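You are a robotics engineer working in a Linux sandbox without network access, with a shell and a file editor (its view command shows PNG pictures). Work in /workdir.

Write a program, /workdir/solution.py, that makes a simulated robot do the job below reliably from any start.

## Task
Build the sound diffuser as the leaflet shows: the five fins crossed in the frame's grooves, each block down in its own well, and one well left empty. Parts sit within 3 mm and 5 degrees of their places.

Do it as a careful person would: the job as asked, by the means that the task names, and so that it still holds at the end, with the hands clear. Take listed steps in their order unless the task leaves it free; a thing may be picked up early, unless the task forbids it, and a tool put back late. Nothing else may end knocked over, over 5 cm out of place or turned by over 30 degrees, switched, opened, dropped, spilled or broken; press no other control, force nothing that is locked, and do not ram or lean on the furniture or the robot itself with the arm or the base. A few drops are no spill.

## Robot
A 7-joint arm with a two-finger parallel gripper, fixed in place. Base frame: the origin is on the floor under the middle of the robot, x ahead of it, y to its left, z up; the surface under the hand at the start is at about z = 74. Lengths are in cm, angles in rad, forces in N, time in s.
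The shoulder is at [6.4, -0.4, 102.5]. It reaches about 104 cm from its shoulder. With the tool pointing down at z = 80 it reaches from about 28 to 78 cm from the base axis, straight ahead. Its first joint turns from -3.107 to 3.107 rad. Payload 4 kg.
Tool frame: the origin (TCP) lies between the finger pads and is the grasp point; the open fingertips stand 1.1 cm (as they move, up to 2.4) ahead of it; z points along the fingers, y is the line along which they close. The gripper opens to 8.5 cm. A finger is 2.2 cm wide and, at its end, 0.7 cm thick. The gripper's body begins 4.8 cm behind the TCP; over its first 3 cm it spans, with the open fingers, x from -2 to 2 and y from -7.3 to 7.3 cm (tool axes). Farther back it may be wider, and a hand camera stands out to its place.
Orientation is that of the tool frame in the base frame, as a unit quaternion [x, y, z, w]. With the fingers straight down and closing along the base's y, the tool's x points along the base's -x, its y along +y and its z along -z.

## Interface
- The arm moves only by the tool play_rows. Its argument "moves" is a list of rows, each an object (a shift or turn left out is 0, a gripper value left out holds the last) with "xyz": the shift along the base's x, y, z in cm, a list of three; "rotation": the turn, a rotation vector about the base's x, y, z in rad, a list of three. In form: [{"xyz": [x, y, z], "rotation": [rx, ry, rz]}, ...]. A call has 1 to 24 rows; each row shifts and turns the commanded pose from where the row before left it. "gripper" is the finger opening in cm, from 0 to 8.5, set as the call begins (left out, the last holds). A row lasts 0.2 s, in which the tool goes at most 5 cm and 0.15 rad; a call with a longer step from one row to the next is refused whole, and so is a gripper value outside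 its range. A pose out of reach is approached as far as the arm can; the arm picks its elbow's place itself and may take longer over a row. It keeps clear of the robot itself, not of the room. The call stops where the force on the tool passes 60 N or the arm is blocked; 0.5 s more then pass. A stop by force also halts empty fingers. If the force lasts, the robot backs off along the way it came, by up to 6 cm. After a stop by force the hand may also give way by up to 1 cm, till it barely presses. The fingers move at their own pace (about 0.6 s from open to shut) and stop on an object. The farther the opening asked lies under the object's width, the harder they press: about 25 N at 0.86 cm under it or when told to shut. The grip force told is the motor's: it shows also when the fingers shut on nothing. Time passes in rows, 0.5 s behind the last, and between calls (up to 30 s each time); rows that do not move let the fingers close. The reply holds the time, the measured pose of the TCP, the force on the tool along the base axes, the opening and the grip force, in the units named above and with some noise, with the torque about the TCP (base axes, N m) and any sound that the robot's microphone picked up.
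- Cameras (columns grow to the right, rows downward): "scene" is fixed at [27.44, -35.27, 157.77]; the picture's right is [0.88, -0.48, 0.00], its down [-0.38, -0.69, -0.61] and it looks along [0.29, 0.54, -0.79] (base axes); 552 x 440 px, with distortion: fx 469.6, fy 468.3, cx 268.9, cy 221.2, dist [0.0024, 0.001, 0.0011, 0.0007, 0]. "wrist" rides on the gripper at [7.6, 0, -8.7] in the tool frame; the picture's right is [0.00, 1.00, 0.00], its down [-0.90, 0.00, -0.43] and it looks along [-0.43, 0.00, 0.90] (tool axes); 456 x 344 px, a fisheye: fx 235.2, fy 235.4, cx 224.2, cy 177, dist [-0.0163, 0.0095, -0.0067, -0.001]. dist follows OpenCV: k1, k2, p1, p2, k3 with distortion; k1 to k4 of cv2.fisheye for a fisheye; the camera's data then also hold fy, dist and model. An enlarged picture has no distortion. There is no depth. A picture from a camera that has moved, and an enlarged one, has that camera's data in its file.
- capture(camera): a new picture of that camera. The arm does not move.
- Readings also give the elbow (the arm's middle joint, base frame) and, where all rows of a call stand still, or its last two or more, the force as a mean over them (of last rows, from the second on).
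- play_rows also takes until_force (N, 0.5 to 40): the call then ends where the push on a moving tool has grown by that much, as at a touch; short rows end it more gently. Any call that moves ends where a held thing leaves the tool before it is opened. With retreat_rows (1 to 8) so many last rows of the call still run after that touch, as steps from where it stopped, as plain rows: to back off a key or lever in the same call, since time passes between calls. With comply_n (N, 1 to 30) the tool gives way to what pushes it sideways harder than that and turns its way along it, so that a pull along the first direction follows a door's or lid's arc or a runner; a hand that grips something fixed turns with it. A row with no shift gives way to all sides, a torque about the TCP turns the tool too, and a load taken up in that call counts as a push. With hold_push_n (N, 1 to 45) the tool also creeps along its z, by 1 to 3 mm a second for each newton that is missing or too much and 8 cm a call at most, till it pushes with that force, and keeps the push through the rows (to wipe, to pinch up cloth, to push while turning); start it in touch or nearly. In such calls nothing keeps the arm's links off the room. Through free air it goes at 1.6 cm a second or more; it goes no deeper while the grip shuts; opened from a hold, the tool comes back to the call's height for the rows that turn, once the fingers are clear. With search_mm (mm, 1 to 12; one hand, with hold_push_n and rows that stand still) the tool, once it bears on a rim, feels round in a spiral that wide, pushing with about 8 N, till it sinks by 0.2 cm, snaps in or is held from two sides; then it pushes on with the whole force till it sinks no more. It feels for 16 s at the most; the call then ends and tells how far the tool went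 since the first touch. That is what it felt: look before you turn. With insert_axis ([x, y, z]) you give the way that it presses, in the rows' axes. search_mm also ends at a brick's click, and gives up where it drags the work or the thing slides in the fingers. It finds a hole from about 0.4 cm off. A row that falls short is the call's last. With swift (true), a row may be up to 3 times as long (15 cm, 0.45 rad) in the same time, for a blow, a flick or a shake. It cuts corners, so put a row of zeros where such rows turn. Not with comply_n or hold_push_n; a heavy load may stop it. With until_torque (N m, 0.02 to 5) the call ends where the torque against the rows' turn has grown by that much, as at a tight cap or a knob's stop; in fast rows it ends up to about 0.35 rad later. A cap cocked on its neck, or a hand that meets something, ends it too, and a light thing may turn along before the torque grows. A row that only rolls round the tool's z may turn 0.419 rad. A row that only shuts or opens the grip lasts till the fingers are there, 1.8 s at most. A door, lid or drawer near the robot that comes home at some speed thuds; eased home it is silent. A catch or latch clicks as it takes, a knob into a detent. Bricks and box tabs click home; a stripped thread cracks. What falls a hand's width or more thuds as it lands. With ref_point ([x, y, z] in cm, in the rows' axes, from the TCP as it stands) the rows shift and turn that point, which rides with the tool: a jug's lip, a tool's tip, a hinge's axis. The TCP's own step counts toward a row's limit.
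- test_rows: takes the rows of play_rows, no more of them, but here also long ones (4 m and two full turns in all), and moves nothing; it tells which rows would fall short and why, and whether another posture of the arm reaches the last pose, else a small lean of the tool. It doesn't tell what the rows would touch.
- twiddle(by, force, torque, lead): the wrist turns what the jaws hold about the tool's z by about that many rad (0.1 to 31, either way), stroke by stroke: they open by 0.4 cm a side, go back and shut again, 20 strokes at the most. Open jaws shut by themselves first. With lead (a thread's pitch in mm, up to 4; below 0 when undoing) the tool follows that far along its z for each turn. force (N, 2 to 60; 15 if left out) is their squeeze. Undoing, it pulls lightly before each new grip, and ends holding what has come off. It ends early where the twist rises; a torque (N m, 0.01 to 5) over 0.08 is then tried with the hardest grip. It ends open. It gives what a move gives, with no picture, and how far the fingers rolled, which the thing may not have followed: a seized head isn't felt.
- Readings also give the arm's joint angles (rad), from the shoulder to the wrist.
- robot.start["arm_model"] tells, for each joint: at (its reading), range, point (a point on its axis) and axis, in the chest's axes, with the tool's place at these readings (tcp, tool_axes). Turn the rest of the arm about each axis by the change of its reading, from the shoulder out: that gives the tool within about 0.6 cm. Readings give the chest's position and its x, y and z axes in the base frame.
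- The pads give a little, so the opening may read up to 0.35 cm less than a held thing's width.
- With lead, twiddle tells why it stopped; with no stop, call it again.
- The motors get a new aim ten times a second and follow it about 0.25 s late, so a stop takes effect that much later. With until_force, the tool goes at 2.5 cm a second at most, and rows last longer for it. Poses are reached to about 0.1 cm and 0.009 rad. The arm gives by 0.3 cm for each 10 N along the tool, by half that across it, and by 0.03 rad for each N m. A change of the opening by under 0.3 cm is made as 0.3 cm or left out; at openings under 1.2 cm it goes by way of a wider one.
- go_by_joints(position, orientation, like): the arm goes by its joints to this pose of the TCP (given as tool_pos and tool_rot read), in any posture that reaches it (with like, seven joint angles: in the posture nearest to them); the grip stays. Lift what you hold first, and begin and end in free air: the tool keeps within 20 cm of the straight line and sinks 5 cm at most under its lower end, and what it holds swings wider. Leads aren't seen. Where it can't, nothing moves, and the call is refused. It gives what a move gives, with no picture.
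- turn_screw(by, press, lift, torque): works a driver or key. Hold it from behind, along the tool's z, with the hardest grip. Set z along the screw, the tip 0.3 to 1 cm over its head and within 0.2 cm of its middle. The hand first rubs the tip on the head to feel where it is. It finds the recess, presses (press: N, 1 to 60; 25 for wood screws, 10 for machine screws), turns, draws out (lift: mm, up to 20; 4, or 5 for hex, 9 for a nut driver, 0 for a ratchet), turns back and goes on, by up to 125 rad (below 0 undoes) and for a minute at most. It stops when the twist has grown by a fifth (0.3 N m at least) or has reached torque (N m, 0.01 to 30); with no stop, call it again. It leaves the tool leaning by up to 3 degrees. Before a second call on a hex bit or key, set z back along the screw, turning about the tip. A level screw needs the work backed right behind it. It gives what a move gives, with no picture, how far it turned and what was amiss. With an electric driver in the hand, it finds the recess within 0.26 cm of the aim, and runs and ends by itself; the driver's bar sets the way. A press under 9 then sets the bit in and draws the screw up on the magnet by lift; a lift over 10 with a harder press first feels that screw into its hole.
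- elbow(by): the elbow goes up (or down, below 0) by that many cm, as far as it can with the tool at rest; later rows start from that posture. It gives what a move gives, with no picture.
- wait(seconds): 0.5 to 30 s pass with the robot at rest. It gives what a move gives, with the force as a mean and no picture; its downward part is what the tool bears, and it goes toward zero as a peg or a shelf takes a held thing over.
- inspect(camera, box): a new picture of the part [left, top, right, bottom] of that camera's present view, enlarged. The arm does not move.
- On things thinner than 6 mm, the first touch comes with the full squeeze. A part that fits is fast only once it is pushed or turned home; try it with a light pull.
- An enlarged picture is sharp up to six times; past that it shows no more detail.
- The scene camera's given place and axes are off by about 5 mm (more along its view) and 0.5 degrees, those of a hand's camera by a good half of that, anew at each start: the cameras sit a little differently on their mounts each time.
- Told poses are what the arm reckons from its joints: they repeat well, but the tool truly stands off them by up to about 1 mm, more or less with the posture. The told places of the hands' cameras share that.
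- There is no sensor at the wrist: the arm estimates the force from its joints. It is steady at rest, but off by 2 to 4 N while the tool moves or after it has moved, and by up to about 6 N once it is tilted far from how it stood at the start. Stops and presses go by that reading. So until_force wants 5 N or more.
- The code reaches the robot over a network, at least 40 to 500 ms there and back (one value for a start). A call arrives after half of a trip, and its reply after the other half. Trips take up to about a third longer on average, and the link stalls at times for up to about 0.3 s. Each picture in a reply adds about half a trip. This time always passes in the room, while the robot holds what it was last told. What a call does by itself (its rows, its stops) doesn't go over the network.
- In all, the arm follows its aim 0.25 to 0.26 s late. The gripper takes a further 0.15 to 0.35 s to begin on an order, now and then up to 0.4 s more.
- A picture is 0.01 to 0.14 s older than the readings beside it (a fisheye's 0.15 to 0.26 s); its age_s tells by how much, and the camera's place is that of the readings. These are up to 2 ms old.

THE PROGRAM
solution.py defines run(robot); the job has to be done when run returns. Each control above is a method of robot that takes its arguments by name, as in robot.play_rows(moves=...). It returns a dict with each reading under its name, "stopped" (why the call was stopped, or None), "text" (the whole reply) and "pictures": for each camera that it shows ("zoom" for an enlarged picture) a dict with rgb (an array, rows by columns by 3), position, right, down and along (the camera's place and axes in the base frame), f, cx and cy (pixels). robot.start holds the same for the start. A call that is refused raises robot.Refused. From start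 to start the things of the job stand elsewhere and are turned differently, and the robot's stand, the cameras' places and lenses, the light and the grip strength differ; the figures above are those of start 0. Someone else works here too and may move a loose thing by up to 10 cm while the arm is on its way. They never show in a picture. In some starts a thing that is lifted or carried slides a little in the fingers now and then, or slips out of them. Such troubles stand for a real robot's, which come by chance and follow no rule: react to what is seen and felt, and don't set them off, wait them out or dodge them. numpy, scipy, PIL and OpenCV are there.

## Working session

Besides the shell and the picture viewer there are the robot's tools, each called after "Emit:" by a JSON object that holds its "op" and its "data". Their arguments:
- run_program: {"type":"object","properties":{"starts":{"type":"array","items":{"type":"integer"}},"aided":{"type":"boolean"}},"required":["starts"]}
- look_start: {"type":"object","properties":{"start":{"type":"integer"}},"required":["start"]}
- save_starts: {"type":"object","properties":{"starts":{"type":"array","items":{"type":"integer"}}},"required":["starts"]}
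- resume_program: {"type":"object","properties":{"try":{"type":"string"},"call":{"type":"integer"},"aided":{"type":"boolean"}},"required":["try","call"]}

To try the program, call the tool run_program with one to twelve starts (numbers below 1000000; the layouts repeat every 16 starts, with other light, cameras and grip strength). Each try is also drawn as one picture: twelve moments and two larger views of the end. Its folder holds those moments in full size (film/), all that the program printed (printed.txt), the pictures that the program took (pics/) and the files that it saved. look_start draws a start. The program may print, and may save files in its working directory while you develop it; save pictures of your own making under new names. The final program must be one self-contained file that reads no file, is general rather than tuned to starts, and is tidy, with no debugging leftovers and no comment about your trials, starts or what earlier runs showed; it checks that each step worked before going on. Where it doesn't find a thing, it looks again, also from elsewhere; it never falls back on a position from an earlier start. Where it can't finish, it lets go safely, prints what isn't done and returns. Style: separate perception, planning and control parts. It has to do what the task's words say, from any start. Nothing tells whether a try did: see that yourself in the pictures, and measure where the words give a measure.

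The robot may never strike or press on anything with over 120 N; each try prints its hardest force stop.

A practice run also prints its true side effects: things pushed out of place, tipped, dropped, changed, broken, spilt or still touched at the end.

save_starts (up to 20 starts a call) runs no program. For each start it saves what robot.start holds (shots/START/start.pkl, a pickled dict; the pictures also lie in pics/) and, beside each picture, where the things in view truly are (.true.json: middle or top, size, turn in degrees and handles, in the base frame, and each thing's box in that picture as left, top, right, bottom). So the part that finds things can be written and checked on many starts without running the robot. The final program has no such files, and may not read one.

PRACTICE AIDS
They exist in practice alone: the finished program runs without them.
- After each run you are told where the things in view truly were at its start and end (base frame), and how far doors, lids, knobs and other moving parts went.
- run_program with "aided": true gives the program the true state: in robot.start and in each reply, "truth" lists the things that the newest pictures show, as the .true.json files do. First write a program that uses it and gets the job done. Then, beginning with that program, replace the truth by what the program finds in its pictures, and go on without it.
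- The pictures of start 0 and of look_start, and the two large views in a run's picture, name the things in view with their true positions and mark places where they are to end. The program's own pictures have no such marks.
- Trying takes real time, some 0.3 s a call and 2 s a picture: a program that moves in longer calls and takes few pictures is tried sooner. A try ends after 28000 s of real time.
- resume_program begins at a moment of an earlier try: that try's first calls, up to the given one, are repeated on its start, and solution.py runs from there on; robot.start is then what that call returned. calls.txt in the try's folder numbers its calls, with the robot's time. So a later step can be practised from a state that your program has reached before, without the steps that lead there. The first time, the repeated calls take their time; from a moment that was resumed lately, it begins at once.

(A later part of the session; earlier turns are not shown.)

Emit:
{"op": "run_program", "data": {"starts": [0,6,11,14], "aided": true}}

```text
start 0: the program ran to its end; ended at 2009 s after 881 calls; force stops 0; side effects: none; picture: runs/017_start0/film.png
truly, at the start (base frame, cm): long fin middle [49.7, -10.0, 76.2], turned -90.0 degrees; long fin middle [54.7, -10.0, 76.2], turned -90.0 degrees; short fin middle [59.7, -10.0, 76.2], turned -90.0 degrees; short fin middle [64.7, -10.0, 76.2], turned -90.0 degrees; short fin middle [69.7, -10.0, 76.2], turned -90.0 degrees; cream block middle [41.1, 48.5, 76.7], turned 102.0 degrees; cream block middle [48.2, 40.6, 77.2], turned 84.0 degrees; cream block middle [41.2, 23.0, 76.3], turned 75.0 degrees; orange block middle [56.3, 45.0, 78.2], turned -90.0 degrees; orange block middle [56.3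, 37.5, 78.2], turned -90.0 degrees; orange block middle [56.3, 30.0, 78.2], turned -90.0 degrees; teal block middle [63.9, 45.0, 79.2], turned -90.0 degrees; teal block middle [62.5, 38.8, 79.2], turned 6.0 degrees; teal block middle [66.3, 30.0, 79.2], turned -94.0 degrees; brown block middle [71.5, 45.0, 80.2], turned -90.0 degrees; brown block middle [71.5, 37.5, 80.2], turned -90.0 degrees
truly, at the end (base frame, cm): long fin middle [62.8, 14.0, 77.0], turned 90.0 degrees; long fin middle [58.4, 14.0, 77.0], turned -90.0 degrees; short fin middle [60.6, 9.6, 77.0], turned 0.0 degrees; short fin middle [60.6, 14.0, 77.0], turned 0.0 degrees; short fin middle [60.6, 18.4, 77.0], turned 0.0 degrees; cream block middle [65.0, 16.2, 78.0], turned 90.0 degrees; cream block middle [56.3, 7.4, 78.0], turned 90.0 degrees; cream block middle [56.2, 20.5, 78.0], turned 0.0 degrees; orange block middle [56.2, 11.8, 79.0], turned 0.0 degrees; orange block middle [60.7, 20.6, 79.0], turned -90.0 degrees; orange block middle [65.0, 7.4, 79.0], turned 180.0 degrees; teal block middle [65.0, 20.6, 80.0], turned -90.0 degrees; teal block middle [60.6, 7.4, 80.0], turned 90.0 degrees; teal block middle [56.2, 16.2, 80.0], turned -90.0 degrees; brown block middle [65.0, 11.8, 81.0], turned 0.0 degrees; brown block middle [60.6, 16.2, 81.0], turned -90.0 degrees
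short fin (2,): DROPPED
cream block (0, 0): DROPPED
cream block (2, 2): DROPPED
cream block (2, 2): a cream part is not where it was
cream block (2, 2): the part slipped out of the fingers
cream block (2, 2): the part slipped out of the fingers
teal block (0, 2): DROPPED
teal block (0, 2): the part slipped out of the fingers
teal block (1, 0): DROPPED

start 6: the program ran to its end; ended at 1421 s after 424 calls; force stops 0; side effects: none; picture: runs/017_start6/film.png
truly, at the start (base frame, cm): long fin middle [49.7, -10.0, 76.2], turned -90.0 degrees; long fin middle [54.7, -10.0, 76.2], turned -90.0 degrees; short fin middle [59.7, -10.0, 76.2], turned -90.0 degrees; short fin middle [64.7, -10.0, 76.2], turned -90.0 degrees; short fin middle [69.7, -10.0, 76.2], turned -90.0 degrees; cream block middle [52.3, 56.6, 76.3], turned 159.0 degrees; cream block middle [39.7, 40.4, 75.9], turned 84.0 degrees; cream block middle [45.2, 27.1, 77.2], turned -62.0 degrees; orange block middle [56.3, 45.0, 78.2], turned -90.0 degrees; orange block middle [55.2, 37.1, 78.2], turned 85.0 degrees; orange block middle [57.8, 29.0, 78.2], turned 60.0 degrees; teal block middle [63.9, 45.0, 79.2], turned -90.0 degrees; teal block middle [63.9, 37.5, 79.2], turned -90.0 degrees; teal block middle [64.7, 31.0, 79.2], turned -37.0 degrees; brown block middle [73.2, 47.8, 80.2], turned 100.0 degrees; brown block middle [71.5, 37.5, 80.2], turned -90.0 degrees
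truly, at the end (base frame, cm): long fin middle [58.5, 14.0, 77.0], turned 90.0 degrees; long fin middle [28.5, 29.0, 74.2], turned -96.0 degrees; short fin middle [59.7, -10.0, 76.2], turned -90.0 degrees; short fin middle [64.7, -10.0, 76.2], turned -90.0 degrees; short fin middle [69.7, -10.0, 76.2], turned -90.0 degrees; cream block middle [52.3, 56.6, 76.3], turned 159.0 degrees; cream block middle [39.7, 40.4, 75.9], turned 84.0 degrees; cream block middle [45.2, 27.1, 77.2], turned -62.0 degrees; orange block middle [56.3, 45.0, 78.2], turned -90.0 degrees; orange block middle [55.2, 37.1, 78.2], turned 85.0 degrees; orange block middle [57.8, 29.0, 78.2], turned 60.0 degrees; teal block middle [63.9, 45.0, 79.2], turned -90.0 degrees; teal block middle [63.9, 37.5, 79.2], turned -90.0 degrees; teal block middle [64.7, 31.0, 79.2], turned -37.0 degrees; brown block middle [73.2, 47.8, 80.2], turned 100.0 degrees; brown block middle [71.5, 37.5, 80.2], turned -90.0 degrees
long fin (0,): DROPPED
long fin (1,): found no part for the long fin (1,)
long fin (1,): the fingers did not close on the part
long fin (1,): found no part for the long fin (1,)
long fin (1,): the fingers did not close on the part
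long fin (1,): found no part for the long fin (1,)
long fin (1,): the fingers did not close on the part
long fin (1,): found no part for the long fin (1,)
Stopped: gave up on the long fin (1,). Not done: long fin (1,), short fin (0,), short fin (1,), short fin (2,), cream block (0, 0), cream block (0, 3), cream block (2, 2), orange block (0, 1), orange block (1, 3), orange block (2, 0), teal block (0, 2), teal block (1, 0), teal block (2, 3), brown block (1, 2), brown block (2, 1).

start 11: the program ran to its end; ended at 1648 s after 519 calls; force stops 0; side effects: none; picture: runs/017_start11/film.png
truly, at the start (base frame, cm): long fin middle [49.7, -20.0, 76.2], turned -90.0 degrees; long fin middle [54.7, -20.0, 76.2], turned -90.0 degrees; short fin middle [59.7, -20.0, 76.2], turned -90.0 degrees; short fin middle [64.7, -20.0, 76.2], turned -90.0 degrees; short fin middle [69.7, -20.0, 76.2], turned -90.0 degrees; cream block middle [42.5, 46.1, 76.3], turned 152.0 degrees; cream block middle [30.2, 25.9, 76.3], turned -3.0 degrees; cream block middle [35.3, 13.8, 76.3], turned 74.0 degrees; orange block middle [53.0, 43.0, 75.9], turned -97.0 degrees; orange block middle [52.2, 28.6, 78.2], turned -68.0 degrees; orange block middle [56.3, 20.0, 78.2], turned -90.0 degrees; teal block middle [63.6, 37.9, 79.2], turned 65.0 degrees; teal block middle [63.9, 27.5, 79.2], turned -90.0 degrees; teal block middle [63.9, 20.0, 79.2], turned -90.0 degrees; brown block middle [73.9, 35.1, 80.2], turned -143.0 degrees; brown block middle [73.9, 28.0, 80.2], turned -116.0 degrees
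truly, at the end (base frame, cm): long fin middle [63.0, 4.0, 77.0], turned -90.0 degrees; long fin middle [58.6, 4.0, 77.0], turned -90.0 degrees; short fin middle [60.7, -0.4, 77.0], turned 0.0 degrees; short fin middle [60.8, 4.0, 77.0], turned 0.0 degrees; short fin middle [34.7, -29.0, 74.2], turned -72.0 degrees; cream block middle [42.5, 46.1, 76.3], turned 152.0 degrees; cream block middle [30.2, 25.9, 76.3], turned -3.0 degrees; cream block middle [35.3, 13.8, 76.3], turned 74.0 degrees; orange block middle [53.0, 43.0, 75.9], turned -97.0 degrees; orange block middle [52.2, 28.6, 78.2], turned -68.0 degrees; orange block middle [56.3, 20.0, 78.2], turned -90.0 degrees; teal block middle [63.6, 37.9, 79.2], turned 65.0 degrees; teal block middle [63.9, 27.5, 79.2], turned -90.0 degrees; teal block middle [63.9, 20.0, 79.2], turned -90.0 degrees; brown block middle [73.9, 35.1, 80.2], turned -143.0 degrees; brown block middle [73.9, 28.1, 80.2], turned -118.0 degrees
short fin (0,): DROPPED
short fin (1,): DROPPED
short fin (2,): the part slipped out of the fingers
short fin (2,): the fingers did not close on the part
short fin (2,): the part slipped out of the fingers
short fin (2,): found no way to take the part for the short fin (2,)
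short fin (2,): found no way to take the part for the short fin (2,)
short fin (2,): found no way to take the part for the short fin (2,)
short fin (2,): found no way to take the part for the short fin (2,)
Stopped: gave up on the short fin (2,). Not done: short fin (2,), cream block (0, 0), cream block (0, 3), cream block (2, 2), orange block (0, 1), orange block (1, 3), orange block (2, 0), teal block (0, 2), teal block (1, 0), teal block (2, 3), brown block (1, 2), brown block (2, 1).

start 14: the program ran to its end; ended at 1724 s after 610 calls; force stops 0; side effects: none; picture: runs/017_start14/film.png
truly, at the start (base frame, cm): long fin middle [49.7, -10.0, 76.2], turned -90.0 degrees; long fin middle [54.7, -10.0, 76.2], turned -90.0 degrees; short fin middle [59.7, -10.0, 76.2], turned -90.0 degrees; short fin middle [64.7, -10.0, 76.2], turned -90.0 degrees; short fin middle [69.7, -10.0, 76.2], turned -90.0 degrees; cream block middle [38.4, 44.9, 76.3], turned -63.0 degrees; cream block middle [39.4, 36.2, 76.3], turned -32.0 degrees; cream block middle [49.0, 35.1, 77.2], turned -9.0 degrees; orange block middle [45.6, 52.7, 77.3], turned -81.0 degrees; orange block middle [56.3, 37.5, 78.2], turned -90.0 degrees; orange block middle [56.7, 28.2, 78.2], turned 73.0 degrees; teal block middle [63.9, 45.0, 79.2], turned -90.0 degrees; teal block middle [63.9, 37.5, 79.2], turned -90.0 degrees; teal block middle [63.9, 30.0, 79.2], turned -90.0 degrees; brown block middle [71.3, 47.9, 80.2], turned -45.0 degrees; brown block middle [73.5, 37.1, 80.2], turned -72.0 degrees
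truly, at the end (base frame, cm): long fin middle [62.9, 14.0, 77.0], turned 90.0 degrees; long fin middle [58.5, 14.0, 77.0], turned 90.0 degrees; short fin middle [60.7, 14.1, 77.0], turned 0.0 degrees; short fin middle [61.2, 10.0, 78.5], turned -159.0 degrees; short fin middle [60.7, 9.7, 77.0], turned 180.0 degrees; cream block middle [38.4, 44.9, 76.3], turned -63.0 degrees; cream block middle [39.4, 36.2, 76.3], turned -32.0 degrees; cream block middle [49.0, 35.1, 77.2], turned -9.0 degrees; orange block middle [45.6, 52.7, 77.3], turned -81.0 degrees; orange block middle [56.3, 37.5, 78.2], turned -90.0 degrees; orange block middle [56.7, 28.2, 78.2], turned 73.0 degrees; teal block middle [63.9, 45.0, 79.2], turned -90.0 degrees; teal block middle [63.9, 37.5, 79.2], turned -90.0 degrees; teal block middle [63.9, 30.0, 79.2], turned -90.0 degrees; brown block middle [71.3, 47.9, 80.2], turned -45.0 degrees; brown block middle [73.5, 37.1, 80.2], turned -72.0 degrees
short fin (1,): DROPPED
short fin (2,): found no part for the short fin (2,)
short fin (2,): found no part for the short fin (2,)
short fin (2,): found no part for the short fin (2,)
short fin (2,): found no part for the short fin (2,)
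short fin (2,): found no part for the short fin (2,)
short fin (2,): found no part for the short fin (2,)
short fin (2,): found no part for the short fin (2,)
Stopped: gave up on the short fin (2,). Not done: short fin (2,), cream block (0, 0), cream block (0, 3), cream block (2, 2), orange block (0, 1), orange block (1, 3), orange block (2, 0), teal block (0, 2), teal block (1, 0), teal block (2, 3), brown block (1, 2), brown block (2, 1).
```

```bash
cd /workdir; wc -l src/*; cat dev/build.sh; ls runs | tail -30
```

```text
   22 src/p0_head.py
  143 src/p1_geometry.py
  149 src/p2_models.py
  202 src/p3_edges.py
  119 src/p4a_find.py
  295 src/p4b_parts.py
  495 src/p5_planning.py
  140 src/p6_control.py
  379 src/p7_job.py
 1944 total
#!/bin/bash
# build.sh [extra]: concatenates the parts (and a dev tail) into solution.py
cd /workdir; cat src/p*.py > solution.py; for x in "$@"; do cat dev/$x >> solution.py; done; python3 -m py_compile solution.py
006_start9
007_start0
008_start0
009_start1
010_start1
011_start1
012_start18
012_start19
012_start24
012_start26
013_start23
013_start25
013_start34
013_start42
014_start12
014_start25
014_start34
014_start5
015_start1
015_start15
015_start3
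015_start7
016_start1
016_start15
016_start3
016_start7
017_start0
017_start11
017_start14
017_start6
```

```bash
cd /workdir; cat src/p0_head.py src/p1_geometry.py src/p2_models.py src/p3_edges.py
```

```text
"""Builds the sound diffuser: five fins crossed in the frame, then eleven blocks in their wells.

Parts of this file: geometry, models of the kit and the hand, perception, planning, control, the job.
Lengths are in cm, angles in rad, forces in N. A pose is a 4 x 4 matrix.
"""
import itertools
from collections import Counter
from dataclasses import dataclass, field, replace
from functools import cached_property, lru_cache

import cv2
import numpy as np
from scipy import ndimage
from scipy.optimize import linear_sum_assignment
from scipy.spatial import cKDTree
from scipy.spatial.transform import Rotation


class Trouble(Exception):
    """A step did not work out."""


# ======================================================================================================
# Geometry
# ======================================================================================================

X, Y, Z = np.eye(3)


def unit(v):
    v = np.asarray(v, float)
    return v / np.maximum(np.linalg.norm(v, axis=-1, keepdims=True), 1e-12)


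def wrap(angle):
    return (angle + np.pi) % (2 * np.pi) - np.pi


def turn(vector):
    return cv2.Rodrigues(np.asarray(vector, float))[0]


def turn_vector(rotation):
    return Rotation.from_matrix(rotation).as_rotvec()


def pose(position=(0, 0, 0), rotation=None):
    result = np.eye(4)
    result[:3, 3] = position
    if rotation is not None:
        result[:3, :3] = rotation
    return result


def inverse(a):
    return pose(-a[:3, :3].T @ a[:3, 3], a[:3, :3].T)


def carry(a, points):
    return np.asarray(points, float) @ a[:3, :3].T + a[:3, 3]


def shifted(a, by):
    return pose(a[:3, 3] + by, a[:3, :3])


def spun(vector):
    return pose(rotation=turn(vector))


def nudge(six):
    """The pose made of a shift and a rotation vector."""
    return pose(six[:3], turn(six[3:6]))


def apart(a, b):
    """Distance and angle between two poses."""
    return np.linalg.norm(a[:3, 3] - b[:3, 3]), np.linalg.norm(turn_vector(a[:3, :3] @ b[:3, :3].T))


def between(a, b, share):
    """The pose that lies a share of the way from a to b."""
    return pose(a[:3, 3] + share * (b[:3, 3] - a[:3, 3]), turn(share * turn_vector(b[:3, :3] @ a[:3, :3].T)) @ a[:3, :3])


def heading(direction):
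    return np.arctan2(direction[1], direction[0])


def lean(direction):
    """Angle between a line and the vertical."""
    return np.arccos(min(1.0, abs(direction[2])))


def swing(start, end):
    """Rotation vector of the shortest turn from one direction to another."""
    axis = np.cross(start, end)
    return unit(axis) * np.arctan2(np.linalg.norm(axis), np.dot(start, end))


def lattice(*axes):
    return np.stack(np.meshgrid(*axes, indexing="ij"), -1)


@dataclass
class Box:
    pose: np.ndarray
    half: np.ndarray

    @staticmethod
    def between(low, high):
        low, high = np.minimum(low, high), np.maximum(low, high)
        return Box(pose((low + high) / 2), (high - low) / 2)

    @property
    def centre(self):
        return self.pose[:3, 3]

    def moved(self, by):
        return Box(by @ self.pose, self.half)

    def grown(self, margin):
        return Box(self.pose, self.half + margin)

    def corners(self):
        return carry(self.pose, np.array(list(itertools.product((-1, 1), repeat=3))) * self.half)

    def skin(self, spacing):
        """Points all over the surface."""
        grid = lattice(*[np.linspace(-h, h, int(np.ceil(2 * h / spacing)) + 1) for h in self.half]).reshape(-1, 3)
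        return carry(self.pose, grid[np.isclose(np.abs(grid), self.half).any(1)])

    def distance(self, points):
        """Distance of points from the box, below zero inside it."""
        over = np.abs((points - self.centre) @ self.pose[:3, :3]) - self.half
        return np.linalg.norm(np.maximum(over, 0), axis=-1) + np.minimum(over.max(-1), 0)

    def hides(self, eye, points):
        """Whether the box lies between the eye and each point."""
        start = (eye - self.centre) @ self.pose[:3, :3]
        way = (points - eye) @ self.pose[:3, :3]
        way = np.where(np.abs(way) < 1e-9, 1e-9, way)
        one, other = (-self.half - start) / way, (self.half - start) / way
        enter, leave = np.minimum(one, other).max(-1), np.maximum(one, other).min(-1)
        return (enter < leave) & (enter < 1) & (leave > 0)


def gaps(boxes, others, places=(np.eye(4),), horizon=3.0):
    """How far the boxes stay from the others when carried to each place: below zero in overlap, horizon at most."""
    poses = (np.array(places)[:, None] @ np.array([box.pose for box in boxes])).reshape(-1, 4, 4)
    halves = np.tile([box.half for box in boxes], (len(places), 1))
    radii, result = np.linalg.norm(halves, axis=1), np.full(len(poses), horizon)
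    for other in others:
        near = np.flatnonzero(other.distance(poses[:, :3, 3]) - radii < result)
        if not len(near):
            continue
        local = inverse(other.pose) @ poses[near]
        sides = local[:, :3, :3].swapaxes(1, 2)
        crossed = np.cross(sides[:, :, None], np.eye(3)).reshape(-1, 9, 3)
        axes = np.concatenate([sides, np.broadcast_to(np.eye(3), sides.shape), unit(crossed + 1e-9)], 1)
        clear = (np.abs(axes @ local[:, :3, 3:]) - np.abs(axes @ local[:, :3, :3]) @ halves[near, :, None])[..., 0]
        result[near] = np.minimum(result[near], (clear - np.abs(axes) @ other.half).max(1))
    return result.reshape(len(places), -1).min(1)


# ======================================================================================================
# Models of the kit and the hand
# ======================================================================================================

TABLE_HEIGHT = 74.0             # roughly; the frame's rim gives the exact height
BOARD_THICKNESS = 0.9
RIM_HEIGHT = 3.4                # of the frame, over the board
DEPTH = 2.6                     # of the wells, and the height of a fin
PITCH, WELL, GROOVE, GROOVE_DEPTH, WALL = 4.45, 4.05, 0.55, 0.5, 0.7
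FIN_THICKNESS = 0.4
ROWS, COLUMNS = 3, 4            # along the frame's x and y
INSIDE = np.array([ROWS * PITCH - FIN_THICKNESS, COLUMNS * PITCH - FIN_THICKNESS]) / 2
OUTSIDE = INSIDE + GROOVE_DEPTH + WALL
BLOCK_WIDTH = 3.9
BLOCK_LENGTH = {"cream": 4.6, "orange": 6.6, "teal": 8.6, "brown": 10.6}    # in the leaflet's order
FIN_LENGTH = {"long": 18.1, "short": 13.65}
STOCK = {"long": 2, "short": 3, "cream": 3, "orange": 3, "teal": 3, "brown": 2}
ROUNDING, BLOCK_ROUNDING = 0.03, 0.1        # radii of the edges


def middles(count):
    """Places of so many things in a centred row, one pitch apart."""
    return (np.arange(count) - (count - 1) / 2) * PITCH


class Shape:
    """A solid made of boxes, with points along its outer edges and the normals of the faces that meet there."""

    def __init__(self, boxes, colour, spacing, rounding=ROUNDING, keep=None):
        self.boxes, self.colour, self.rounding = boxes, colour, rounding
        corners = np.concatenate([box.corners() for box in boxes])
        self.hull = Box.between(corners.min(0), corners.max(0))
        rows = [row for box in boxes for row in self._edge_points(box, spacing)]
        point, along, one, other, span = (np.array(column) for column in zip(*rows))
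        outer = np.ones(len(point), bool) if keep is None else keep(point, along)
        for box in boxes:
            for side in (one - other, other - one):
                outer &= box.distance(point + 0.02 * side) > 0
        self.point, self.along, self.one, self.other, self.span = (
            column[outer] for column in (point, along, one, other, span))

    @staticmethod
    def _edge_points(box, spacing):
        for axis, first, second in itertools.product(range(3), (-1, 1), (-1, 1)):
            along, one, other = np.roll(np.eye(3), -axis, 0) * [[1], [first], [second]]
            length = 2 * box.half[axis] - 0.24
            count = max(3, round(length / spacing))
            for share in (np.arange(count) + 0.5) / count - 0.5:
                point = box.centre + (one + other) * box.half + along * share * length
                yield point, along, one, other, max(length / count, 0.25)


def frame_shape():
    """The frame. Its origin is in the middle at the height of the rim; its y runs along the long side."""
    boxes = []
    for axis, count in ((0, COLUMNS), (1, ROWS)):
        order = [axis, 1 - axis, 2]
        inside, outside, width = INSIDE[axis], OUTSIDE[axis], OUTSIDE[1 - axis]
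        ends = [-width + WALL, *np.add.outer(middles(count - 1), [-GROOVE / 2, GROOVE / 2]).ravel(), width - WALL]
        for side in (-1, 1):
            spans = [([side * (outside - WALL), -width, -RIM_HEIGHT], [side * outside, width, 0])]
            spans += [([side * inside, a, -RIM_HEIGHT], [side * (outside - WALL), b, 0])
                      for a, b in zip(ends[::2], ends[1::2])]
            boxes += [Box.between(np.array(low)[order], np.array(high)[order]) for low, high in spans]
    return Shape(boxes, "wood", 0.6, keep=lambda point, along: point[:, 2] > -1.8)


NOTCHES = {"long": (middles(COLUMNS - 1), 1), "short": (middles(ROWS - 1), -1)}     # where, and open up or down


def fin_shape(kind):
    """A fin, with its x along its length and its z up as it sits in the frame."""
    length, half, (notches, side) = FIN_LENGTH[kind] / 2, FIN_THICKNESS / 2, NOTCHES[kind]
    ends = [-length, *np.add.outer(notches, [-GROOVE / 2, GROOVE / 2]).ravel(), length]
    boxes = [Box.between([-length, -half, 0], [length, half, -side * DEPTH / 2])]
    boxes += [Box.between([a, -half, 0], [b, half, side * DEPTH / 2]) for a, b in zip(ends[::2], ends[1::2])]
    return Shape(boxes, "black", 0.45)


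def block_shape(colour):
    """A block, with its z along its length."""
    box = Box(pose(), np.array([BLOCK_WIDTH, BLOCK_WIDTH, BLOCK_LENGTH[colour]]) / 2)
    return Shape([box], "pale" if colour == "cream" else colour, 0.55, BLOCK_ROUNDING)


FRAME = frame_shape()
WALLS = [Box.between([*(side * OUTSIDE), 0], [*np.where(axis, side * INSIDE, -side * OUTSIDE), -RIM_HEIGHT])
         for side in (-1, 1) for axis in ([True, False], [False, True])]
FLOOR = Box.between([*(-OUTSIDE - 1), -RIM_HEIGHT], [*(OUTSIDE + 1), -DEPTH])       # with the stops at the corners
TABLE = Box.between([-60, -90, -RIM_HEIGHT - BOARD_THICKNESS], [60, 90, -20])
BOARD = Box.between([-17, -35, -RIM_HEIGHT - BOARD_THICKNESS], [17, 35, -RIM_HEIGHT])       # seen from the frame
CLIPS = [Box(pose([side * 5.5, 0, -0.8]), np.array([0.65, 0.9, 0.55])) for side in (-1, 1)]  # seen from their fin
LEAFLET = Shape([Box.between([-21, -14.85, -0.1], [21, 14.85, 0]),          # the sheet, x to the right and y up
                 Box.between([5.7, -13.7, 0], [14.45, -6.9, 0.06])], "white", 1.0)      # its drawing from above
PRINTED_TINTS = {"cream": (0.15, 0.32), "orange": (0.55, 0.52), "teal": (-0.45, 0.0), "brown": (0.34, 0.2),
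                 "empty": (0.03, 0.05)}
SHAPES = {**{kind: fin_shape(kind) for kind in FIN_LENGTH}, **{kind: block_shape(kind) for kind in BLOCK_LENGTH}}

SHOULDER = np.array([6.0, 0, 102.5])
UPPER_ARM, FOREARM, HAND_LENGTH = 42.08, 31.43, 30.95
FULL_OPENING = 8.5
CAMERA_ON_HAND = pose([7.62, 0, -8.69], np.array([[0, 1, 0], [-0.9028, 0, -0.43], [-0.43, 0, 0.9028]]).T)


def fingertip(opening):
    """How far the fingertips stand ahead of the TCP; they swing forward on their links as they close."""
    return np.sqrt(5.75 ** 2 - (3.7 - (FULL_OPENING - opening) / 2) ** 2) - 3.3


def link(start, end, width, thickness):
    """A box from one (y, z) point of the tool frame to another."""
    start, end = np.array([0, *start]), np.array([0, *end])
    along = unit(end - start)
    return Box(pose((start + end) / 2, np.column_stack([X, np.cross(along, X), along])),
               np.array([width, thickness, np.linalg.norm(end - start)]) / 2)


@lru_cache(None)
def finger_boxes(opening):
    """The pads and their links in the tool frame."""
    gap, tip, boxes = opening / 2, fingertip(opening), []
    elbow = (5.5 + 0.7 * np.sqrt(opening / FULL_OPENING), -6.35 - 2.4 * opening / FULL_OPENING)
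    for side in (-1, 1):
        flip = np.array([side, 1])
        boxes += [Box.between([-1.1, side * gap, tip - 3.8], [1.1, side * (gap + 0.75), tip]),
                  link(flip * (gap + 0.75, tip - 1.7), flip * (gap + 2.5, tip - 4.9), 2.0, 1.0),
                  Box.between([-1.95, side * (gap + 0.1), tip - 5.3], [1.95, side * (gap + 1.5), tip - 3.8]),
                  link(flip * (gap + 0.77, tip - 4.45), flip * (1.32, -7.75), 3.9, 1.3),
                  link(flip * (gap + 2.57, tip - 4.6), flip * elbow, 2.8, 1.2),
                  link(flip * (3.0, -8.35), flip * elbow, 2.8, 1.4)]
    return boxes


HAND_BODY = [Box.between([-3.0, -4.2, -9], [3.0, 4.2, -6.3]),           # the palm
             Box.between([-3.9, -3.9, -15], [3.9, 3.9, -9]),
             Box.between([-4.6, -4.6, -35], [4.6, 4.6, -15]),
             Box.between([-6.5, -2.2, -13], [-3, 2.2, -7.8]),
             Box.between([3, -4.8, -18], [8.2, 4.8, -11.5]),
             Box(CAMERA_ON_HAND @ pose(-1.3 * Z), np.array([1.8, 1.8, 1.6]))]


def hand_boxes(opening):
    return finger_boxes(round(opening, 1)) + HAND_BODY


def limb(start, end, radius):
    """A box around a link of the arm."""
    return Box(pose((start + end) / 2, turn(swing(Z, unit(end - start)))),
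               radius + Z * np.linalg.norm(end - start) / 2)
# ======================================================================================================
# Perception: pictures, and the fitting of a shape's edges to them
# ======================================================================================================

class View:
    """A picture with its camera, and the boxes of the robot that hide things in it."""

    def __init__(self, picture, mount=None, hand=()):
        self.rgb = np.asarray(picture["rgb"], np.float32)
        axes = np.column_stack([picture["right"], picture["down"], picture["along"]])
        told = pose(picture["position"], Rotation.from_matrix(axes).as_matrix())
        self.camera = told if mount is None else told @ mount
        self.eye = self.camera[:3, 3]
        self.focal = np.array([picture["f"], picture.get("fy", picture["f"])])
        self.middle = np.array([picture["cx"], picture["cy"]])
        self.fisheye = picture.get("model") == "fisheye"
        self.distortion = picture.get("dist")
        self.size = np.array(self.rgb.shape[1::-1])
        self.hand = list(hand)
        self.likeness = {}

    def project(self, points):
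        local = (points - self.eye) @ self.camera[:3, :3]
        flat = local[..., :2] / np.maximum(local[..., 2:], 1e-3)
        square = (flat ** 2).sum(-1, keepdims=True)
        if self.fisheye:
            radius = np.sqrt(square) + 1e-9
            angle = np.arctan(radius)
            flat = flat * angle * np.polyval([*self.distortion[::-1], 1], angle ** 2) / radius
        elif self.distortion is not None:
            k1, k2, p1, p2, k3 = self.distortion
            flat = (flat * np.polyval([k3, k2, k1, 1], square) + np.array([p2, p1]) * square
                    + 2 * flat * (flat @ [p2, p1])[..., None])
        return np.clip(flat * self.focal + self.middle, -9999, 9999)

    def realign(self, seen, true):
        """Moves the camera so that what it showed at one pose lies at another."""
        change = true @ inverse(seen)
        self.camera = change @ self.camera
        self.eye, self.hand = self.camera[:3, 3], [box.moved(change) for box in self.hand]
        return self

    def within(self, pixels, border=3):
        inside = ((pixels >= border) & (pixels <= self.size - 1 - border)).all(-1)
        if self.fisheye:
            inside &= np.linalg.norm((pixels - self.middle) / self.focal, axis=-1) < 0.97
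        return inside

    def sees(self, points, blockers=()):
        seen = self.within(self.project(points))
        for box in [*self.hand, *blockers]:
            seen[seen] = ~box.hides(self.eye, points[seen])
        return seen

    @cached_property
    def clear(self):
        """A map that is 1 where the picture shows the room and not the hand."""
        clear = self.within(lattice(*map(np.arange, self.size)).swapaxes(0, 1)).astype(np.float32).copy()
        for box in self.hand:
            cv2.fillConvexPoly(clear, cv2.convexHull(self.project(box.grown(0.2).skin(2.0)).astype(np.int32)), 0)
        return clear

    def read(self, layer, points):
        """Values of a picture-sized array where the points appear."""
        pixels = self.project(points).astype(np.float32)
        count = pixels.size // 2
        padded = np.resize(pixels, (count // 1024 + 1, 1024, 2))
        values = cv2.remap(layer, padded, None, cv2.INTER_LINEAR, borderMode=cv2.BORDER_REPLICATE)
        return values.reshape(-1, *layer.shape[2:])[:count].reshape(*pixels.shape[:-1], *layer.shape[2:])


class EdgeSearch:
    """Short search lines across the edges of a shape, laid where one view should show them."""

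    STEPS = 20
    CONTRAST = np.array([[0.33, 0.34, 0.33], [1.0, -1.0, 0.0], [0.5, 0.5, -1.0]]).T

    def __init__(self, view, shape, place, reach, blockers):
        self.view = view
        eye = carry(inverse(place), view.eye)
        ray = unit(shape.point - eye)
        first, second = -(shape.one * ray).sum(1), -(shape.other * ray).sum(1)
        outline = np.minimum(first, second) < 0.03
        corner = unit(shape.one + shape.other)
        across = unit(np.cross(shape.along, ray))
        across *= np.where((across * corner).sum(1) < 0, -1, 1)[:, None]
        point = shape.point + shape.rounding * (np.where(outline[:, None], across, corner) - shape.one - shape.other)
        seen = (np.maximum(first, second) > 0.03) & (np.abs((shape.along * ray).sum(1)) < 0.96)
        for box in shape.boxes:
            seen[seen] = ~box.hides(eye, (shape.point + 0.03 * corner)[seen])
        seen[seen] = view.sees(carry(place, point[seen]), blockers)
        self.point, self.outline = point[seen], outline[seen]
        self.count = len(self.point)
        if self.count:
            axes = place[:3, :3].T
            self.start, self.along, self.across = carry(place, self.point), shape.along[seen] @ axes, across[seen] @ axes
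            self._scan(shape.span[seen], shape.colour, reach)

    def _scan(self, span, colour, reach):
        view = self.view
        self.pixel = 0.01 / np.linalg.norm(view.project(self.start + 0.01 * self.across) - view.project(self.start), axis=1)
        self.step = np.maximum(reach / self.STEPS, 0.4 * self.pixel)
        self.offsets = np.arange(-self.STEPS, self.STEPS + 1) * self.step[:, None]
        line = self.start[:, None] + self.offsets[..., None] * self.across[:, None]
        sideways = np.linspace(-0.4, 0.4, 5)[:, None, None] * span[:, None] * self.along
        profile = view.read(view.rgb, line + sideways[:, :, None]).mean(0)
        slope = ndimage.gaussian_filter1d(profile, 1.3, axis=1, order=1, mode="nearest")
        level = ndimage.gaussian_filter1d(profile.mean(2), 8, axis=1, mode="nearest")
        self.slope = np.linalg.norm(slope @ self.CONTRAST, axis=2)
        over_grain = np.maximum(self.slope - 2.5 * np.percentile(self.slope, 30), 0)
        contrast = over_grain * np.maximum(3.3, 2.5 * self.pixel / self.step)[:, None] / (level + 25)
        self.strength = contrast / (contrast + 0.09)
        if colour in view.likeness:
            inward = np.maximum(3.0 * self.pixel, 0.15)[:, None, None] * self.across[:, None]
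            inner, outer = (view.read(view.likeness[colour], line + side * inward) for side in (-1, 1))
            match = np.where(self.outline[:, None], inner * (1 - 0.4 * outer), np.minimum(inner, outer))
            self.strength *= np.minimum(0.1 + 1.2 * match, 1)
        peak = (self.slope >= np.roll(self.slope, 1, 1)) & (self.slope > np.roll(self.slope, -1, 1))
        peak[:, [0, -1]] = False
        self.strength *= peak

    def match(self, place, tolerance):
        """Picks on each line the edge that suits this pose best."""
        self.tolerance = np.maximum(tolerance, 0.8 * self.pixel)
        expected = ((carry(place, self.point) - self.start) * self.across).sum(1)
        miss = (self.offsets - expected[:, None]) / self.tolerance[:, None]
        merit = self.strength * np.exp(-0.5 * miss ** 2)
        rows, best = np.arange(self.count), np.clip(merit.argmax(1), 1, 2 * self.STEPS - 1)
        before, at, after = (self.slope[rows, best + shift] for shift in (-1, 0, 1))
        fraction = np.clip(0.5 * (after - before) / np.maximum(2 * at - before - after, 1e-6), -0.5, 0.5)
        self.found = self.start + (self.offsets[rows, best] + fraction * self.step)[:, None] * self.across
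        self.normal = unit(np.cross(self.along, self.found - self.view.eye))
        self.merit = merit[rows, best]

    def residuals(self, place):
        gaps = ((carry(place, self.point) - self.found) * self.normal).sum(1)
        return gaps * np.sqrt(self.merit) / self.tolerance


@dataclass
class Fit:
    pose: np.ndarray
    score: float                # how well the visible edges were found, 0 to 1
    count: int                  # of visible edge points
    values: np.ndarray = None


def fit_edges(shape, views, place, spread, reach, blockers=(), finest=0.03):
    """Finds the values for which place(values, view number) lays the shape's edges on those in the views.

    spread is how far each value is expected to lie from zero; reach is how far off the edges may be at first.
    """
    spread, values = np.asarray(spread, float), np.zeros(len(spread))
    tolerance, searches = reach / 2, {}
    while True:
        searches = {n: EdgeSearch(view, shape, place(values, n), 2.5 * tolerance, blockers) for n, view in enumerate(views)}
        searches = {n: search for n, search in searches.items() if search.count}
        if not searches:
            return Fit(place(values, 0), 0.0, 0, values)

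        def residuals(trial):
            return np.concatenate([search.residuals(place(trial, n)) for n, search in searches.items()] + [trial / spread])

        for narrowing in (1.0, 0.8, 0.6):
            for n, search in searches.items():
                search.match(place(values, n), max(finest, tolerance * narrowing))
            now = residuals(values)
            slopes = np.column_stack([(residuals(values + 1e-5 * axis) - now) / 1e-5 for axis in np.eye(len(values))])
            values = values - np.linalg.solve(slopes.T @ slopes, slopes.T @ now)
        if tolerance <= 1.5 * finest:
            break
        tolerance = max(finest, 0.45 * tolerance)
    for n, search in searches.items():
        search.match(place(values, n), 1.5 * finest)
    merit = np.concatenate([search.merit for search in searches.values()])
    return Fit(place(values, 0), merit.mean(), len(merit), values)


def fit_pose(shape, views, guess, spread, reach, blockers=(), about=None, finest=0.03):
    """Refines a pose; spread gives its three shifts and three turns in the frame about (else in its own)."""
    about = guess if about is None else about
    rest = inverse(about) @ guess
    return fit_edges(shape, views, lambda values, n: about @ nudge(values) @ rest, spread, reach, blockers, finest)


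def best_fit(shape, views, guesses, spread, reach, blockers=(), about=None, finest=0.08):
    fits = [fit_pose(shape, views, guess, spread, reach, blockers, about, finest) for guess in guesses]
    return max(fits, key=lambda fit: fit.score * fit.count / (fit.count + 20))


def calibrate_mount(views, frame):
    """From several views of the frame: how the wrist camera truly sits on its mount, and the frame's pose."""
    def place(values, n):
        camera = views[n].camera
        true = frame @ nudge(values[6:12]) @ nudge(values[12 + 6 * n:18 + 6 * n])
        return camera @ inverse(nudge(values[:6])) @ inverse(camera) @ true

    spread = [0.3] * 3 + [0.006] * 3 + [1.0] * 3 + [1e-4, 1e-4, 0.05] + ([0.012] * 3 + [0.001] * 3) * len(views)
    fit = fit_edges(FRAME, views, place, spread, 1.0)
    return nudge(fit.values[:6]), frame @ nudge(fit.values[6:12]), fit.score
```

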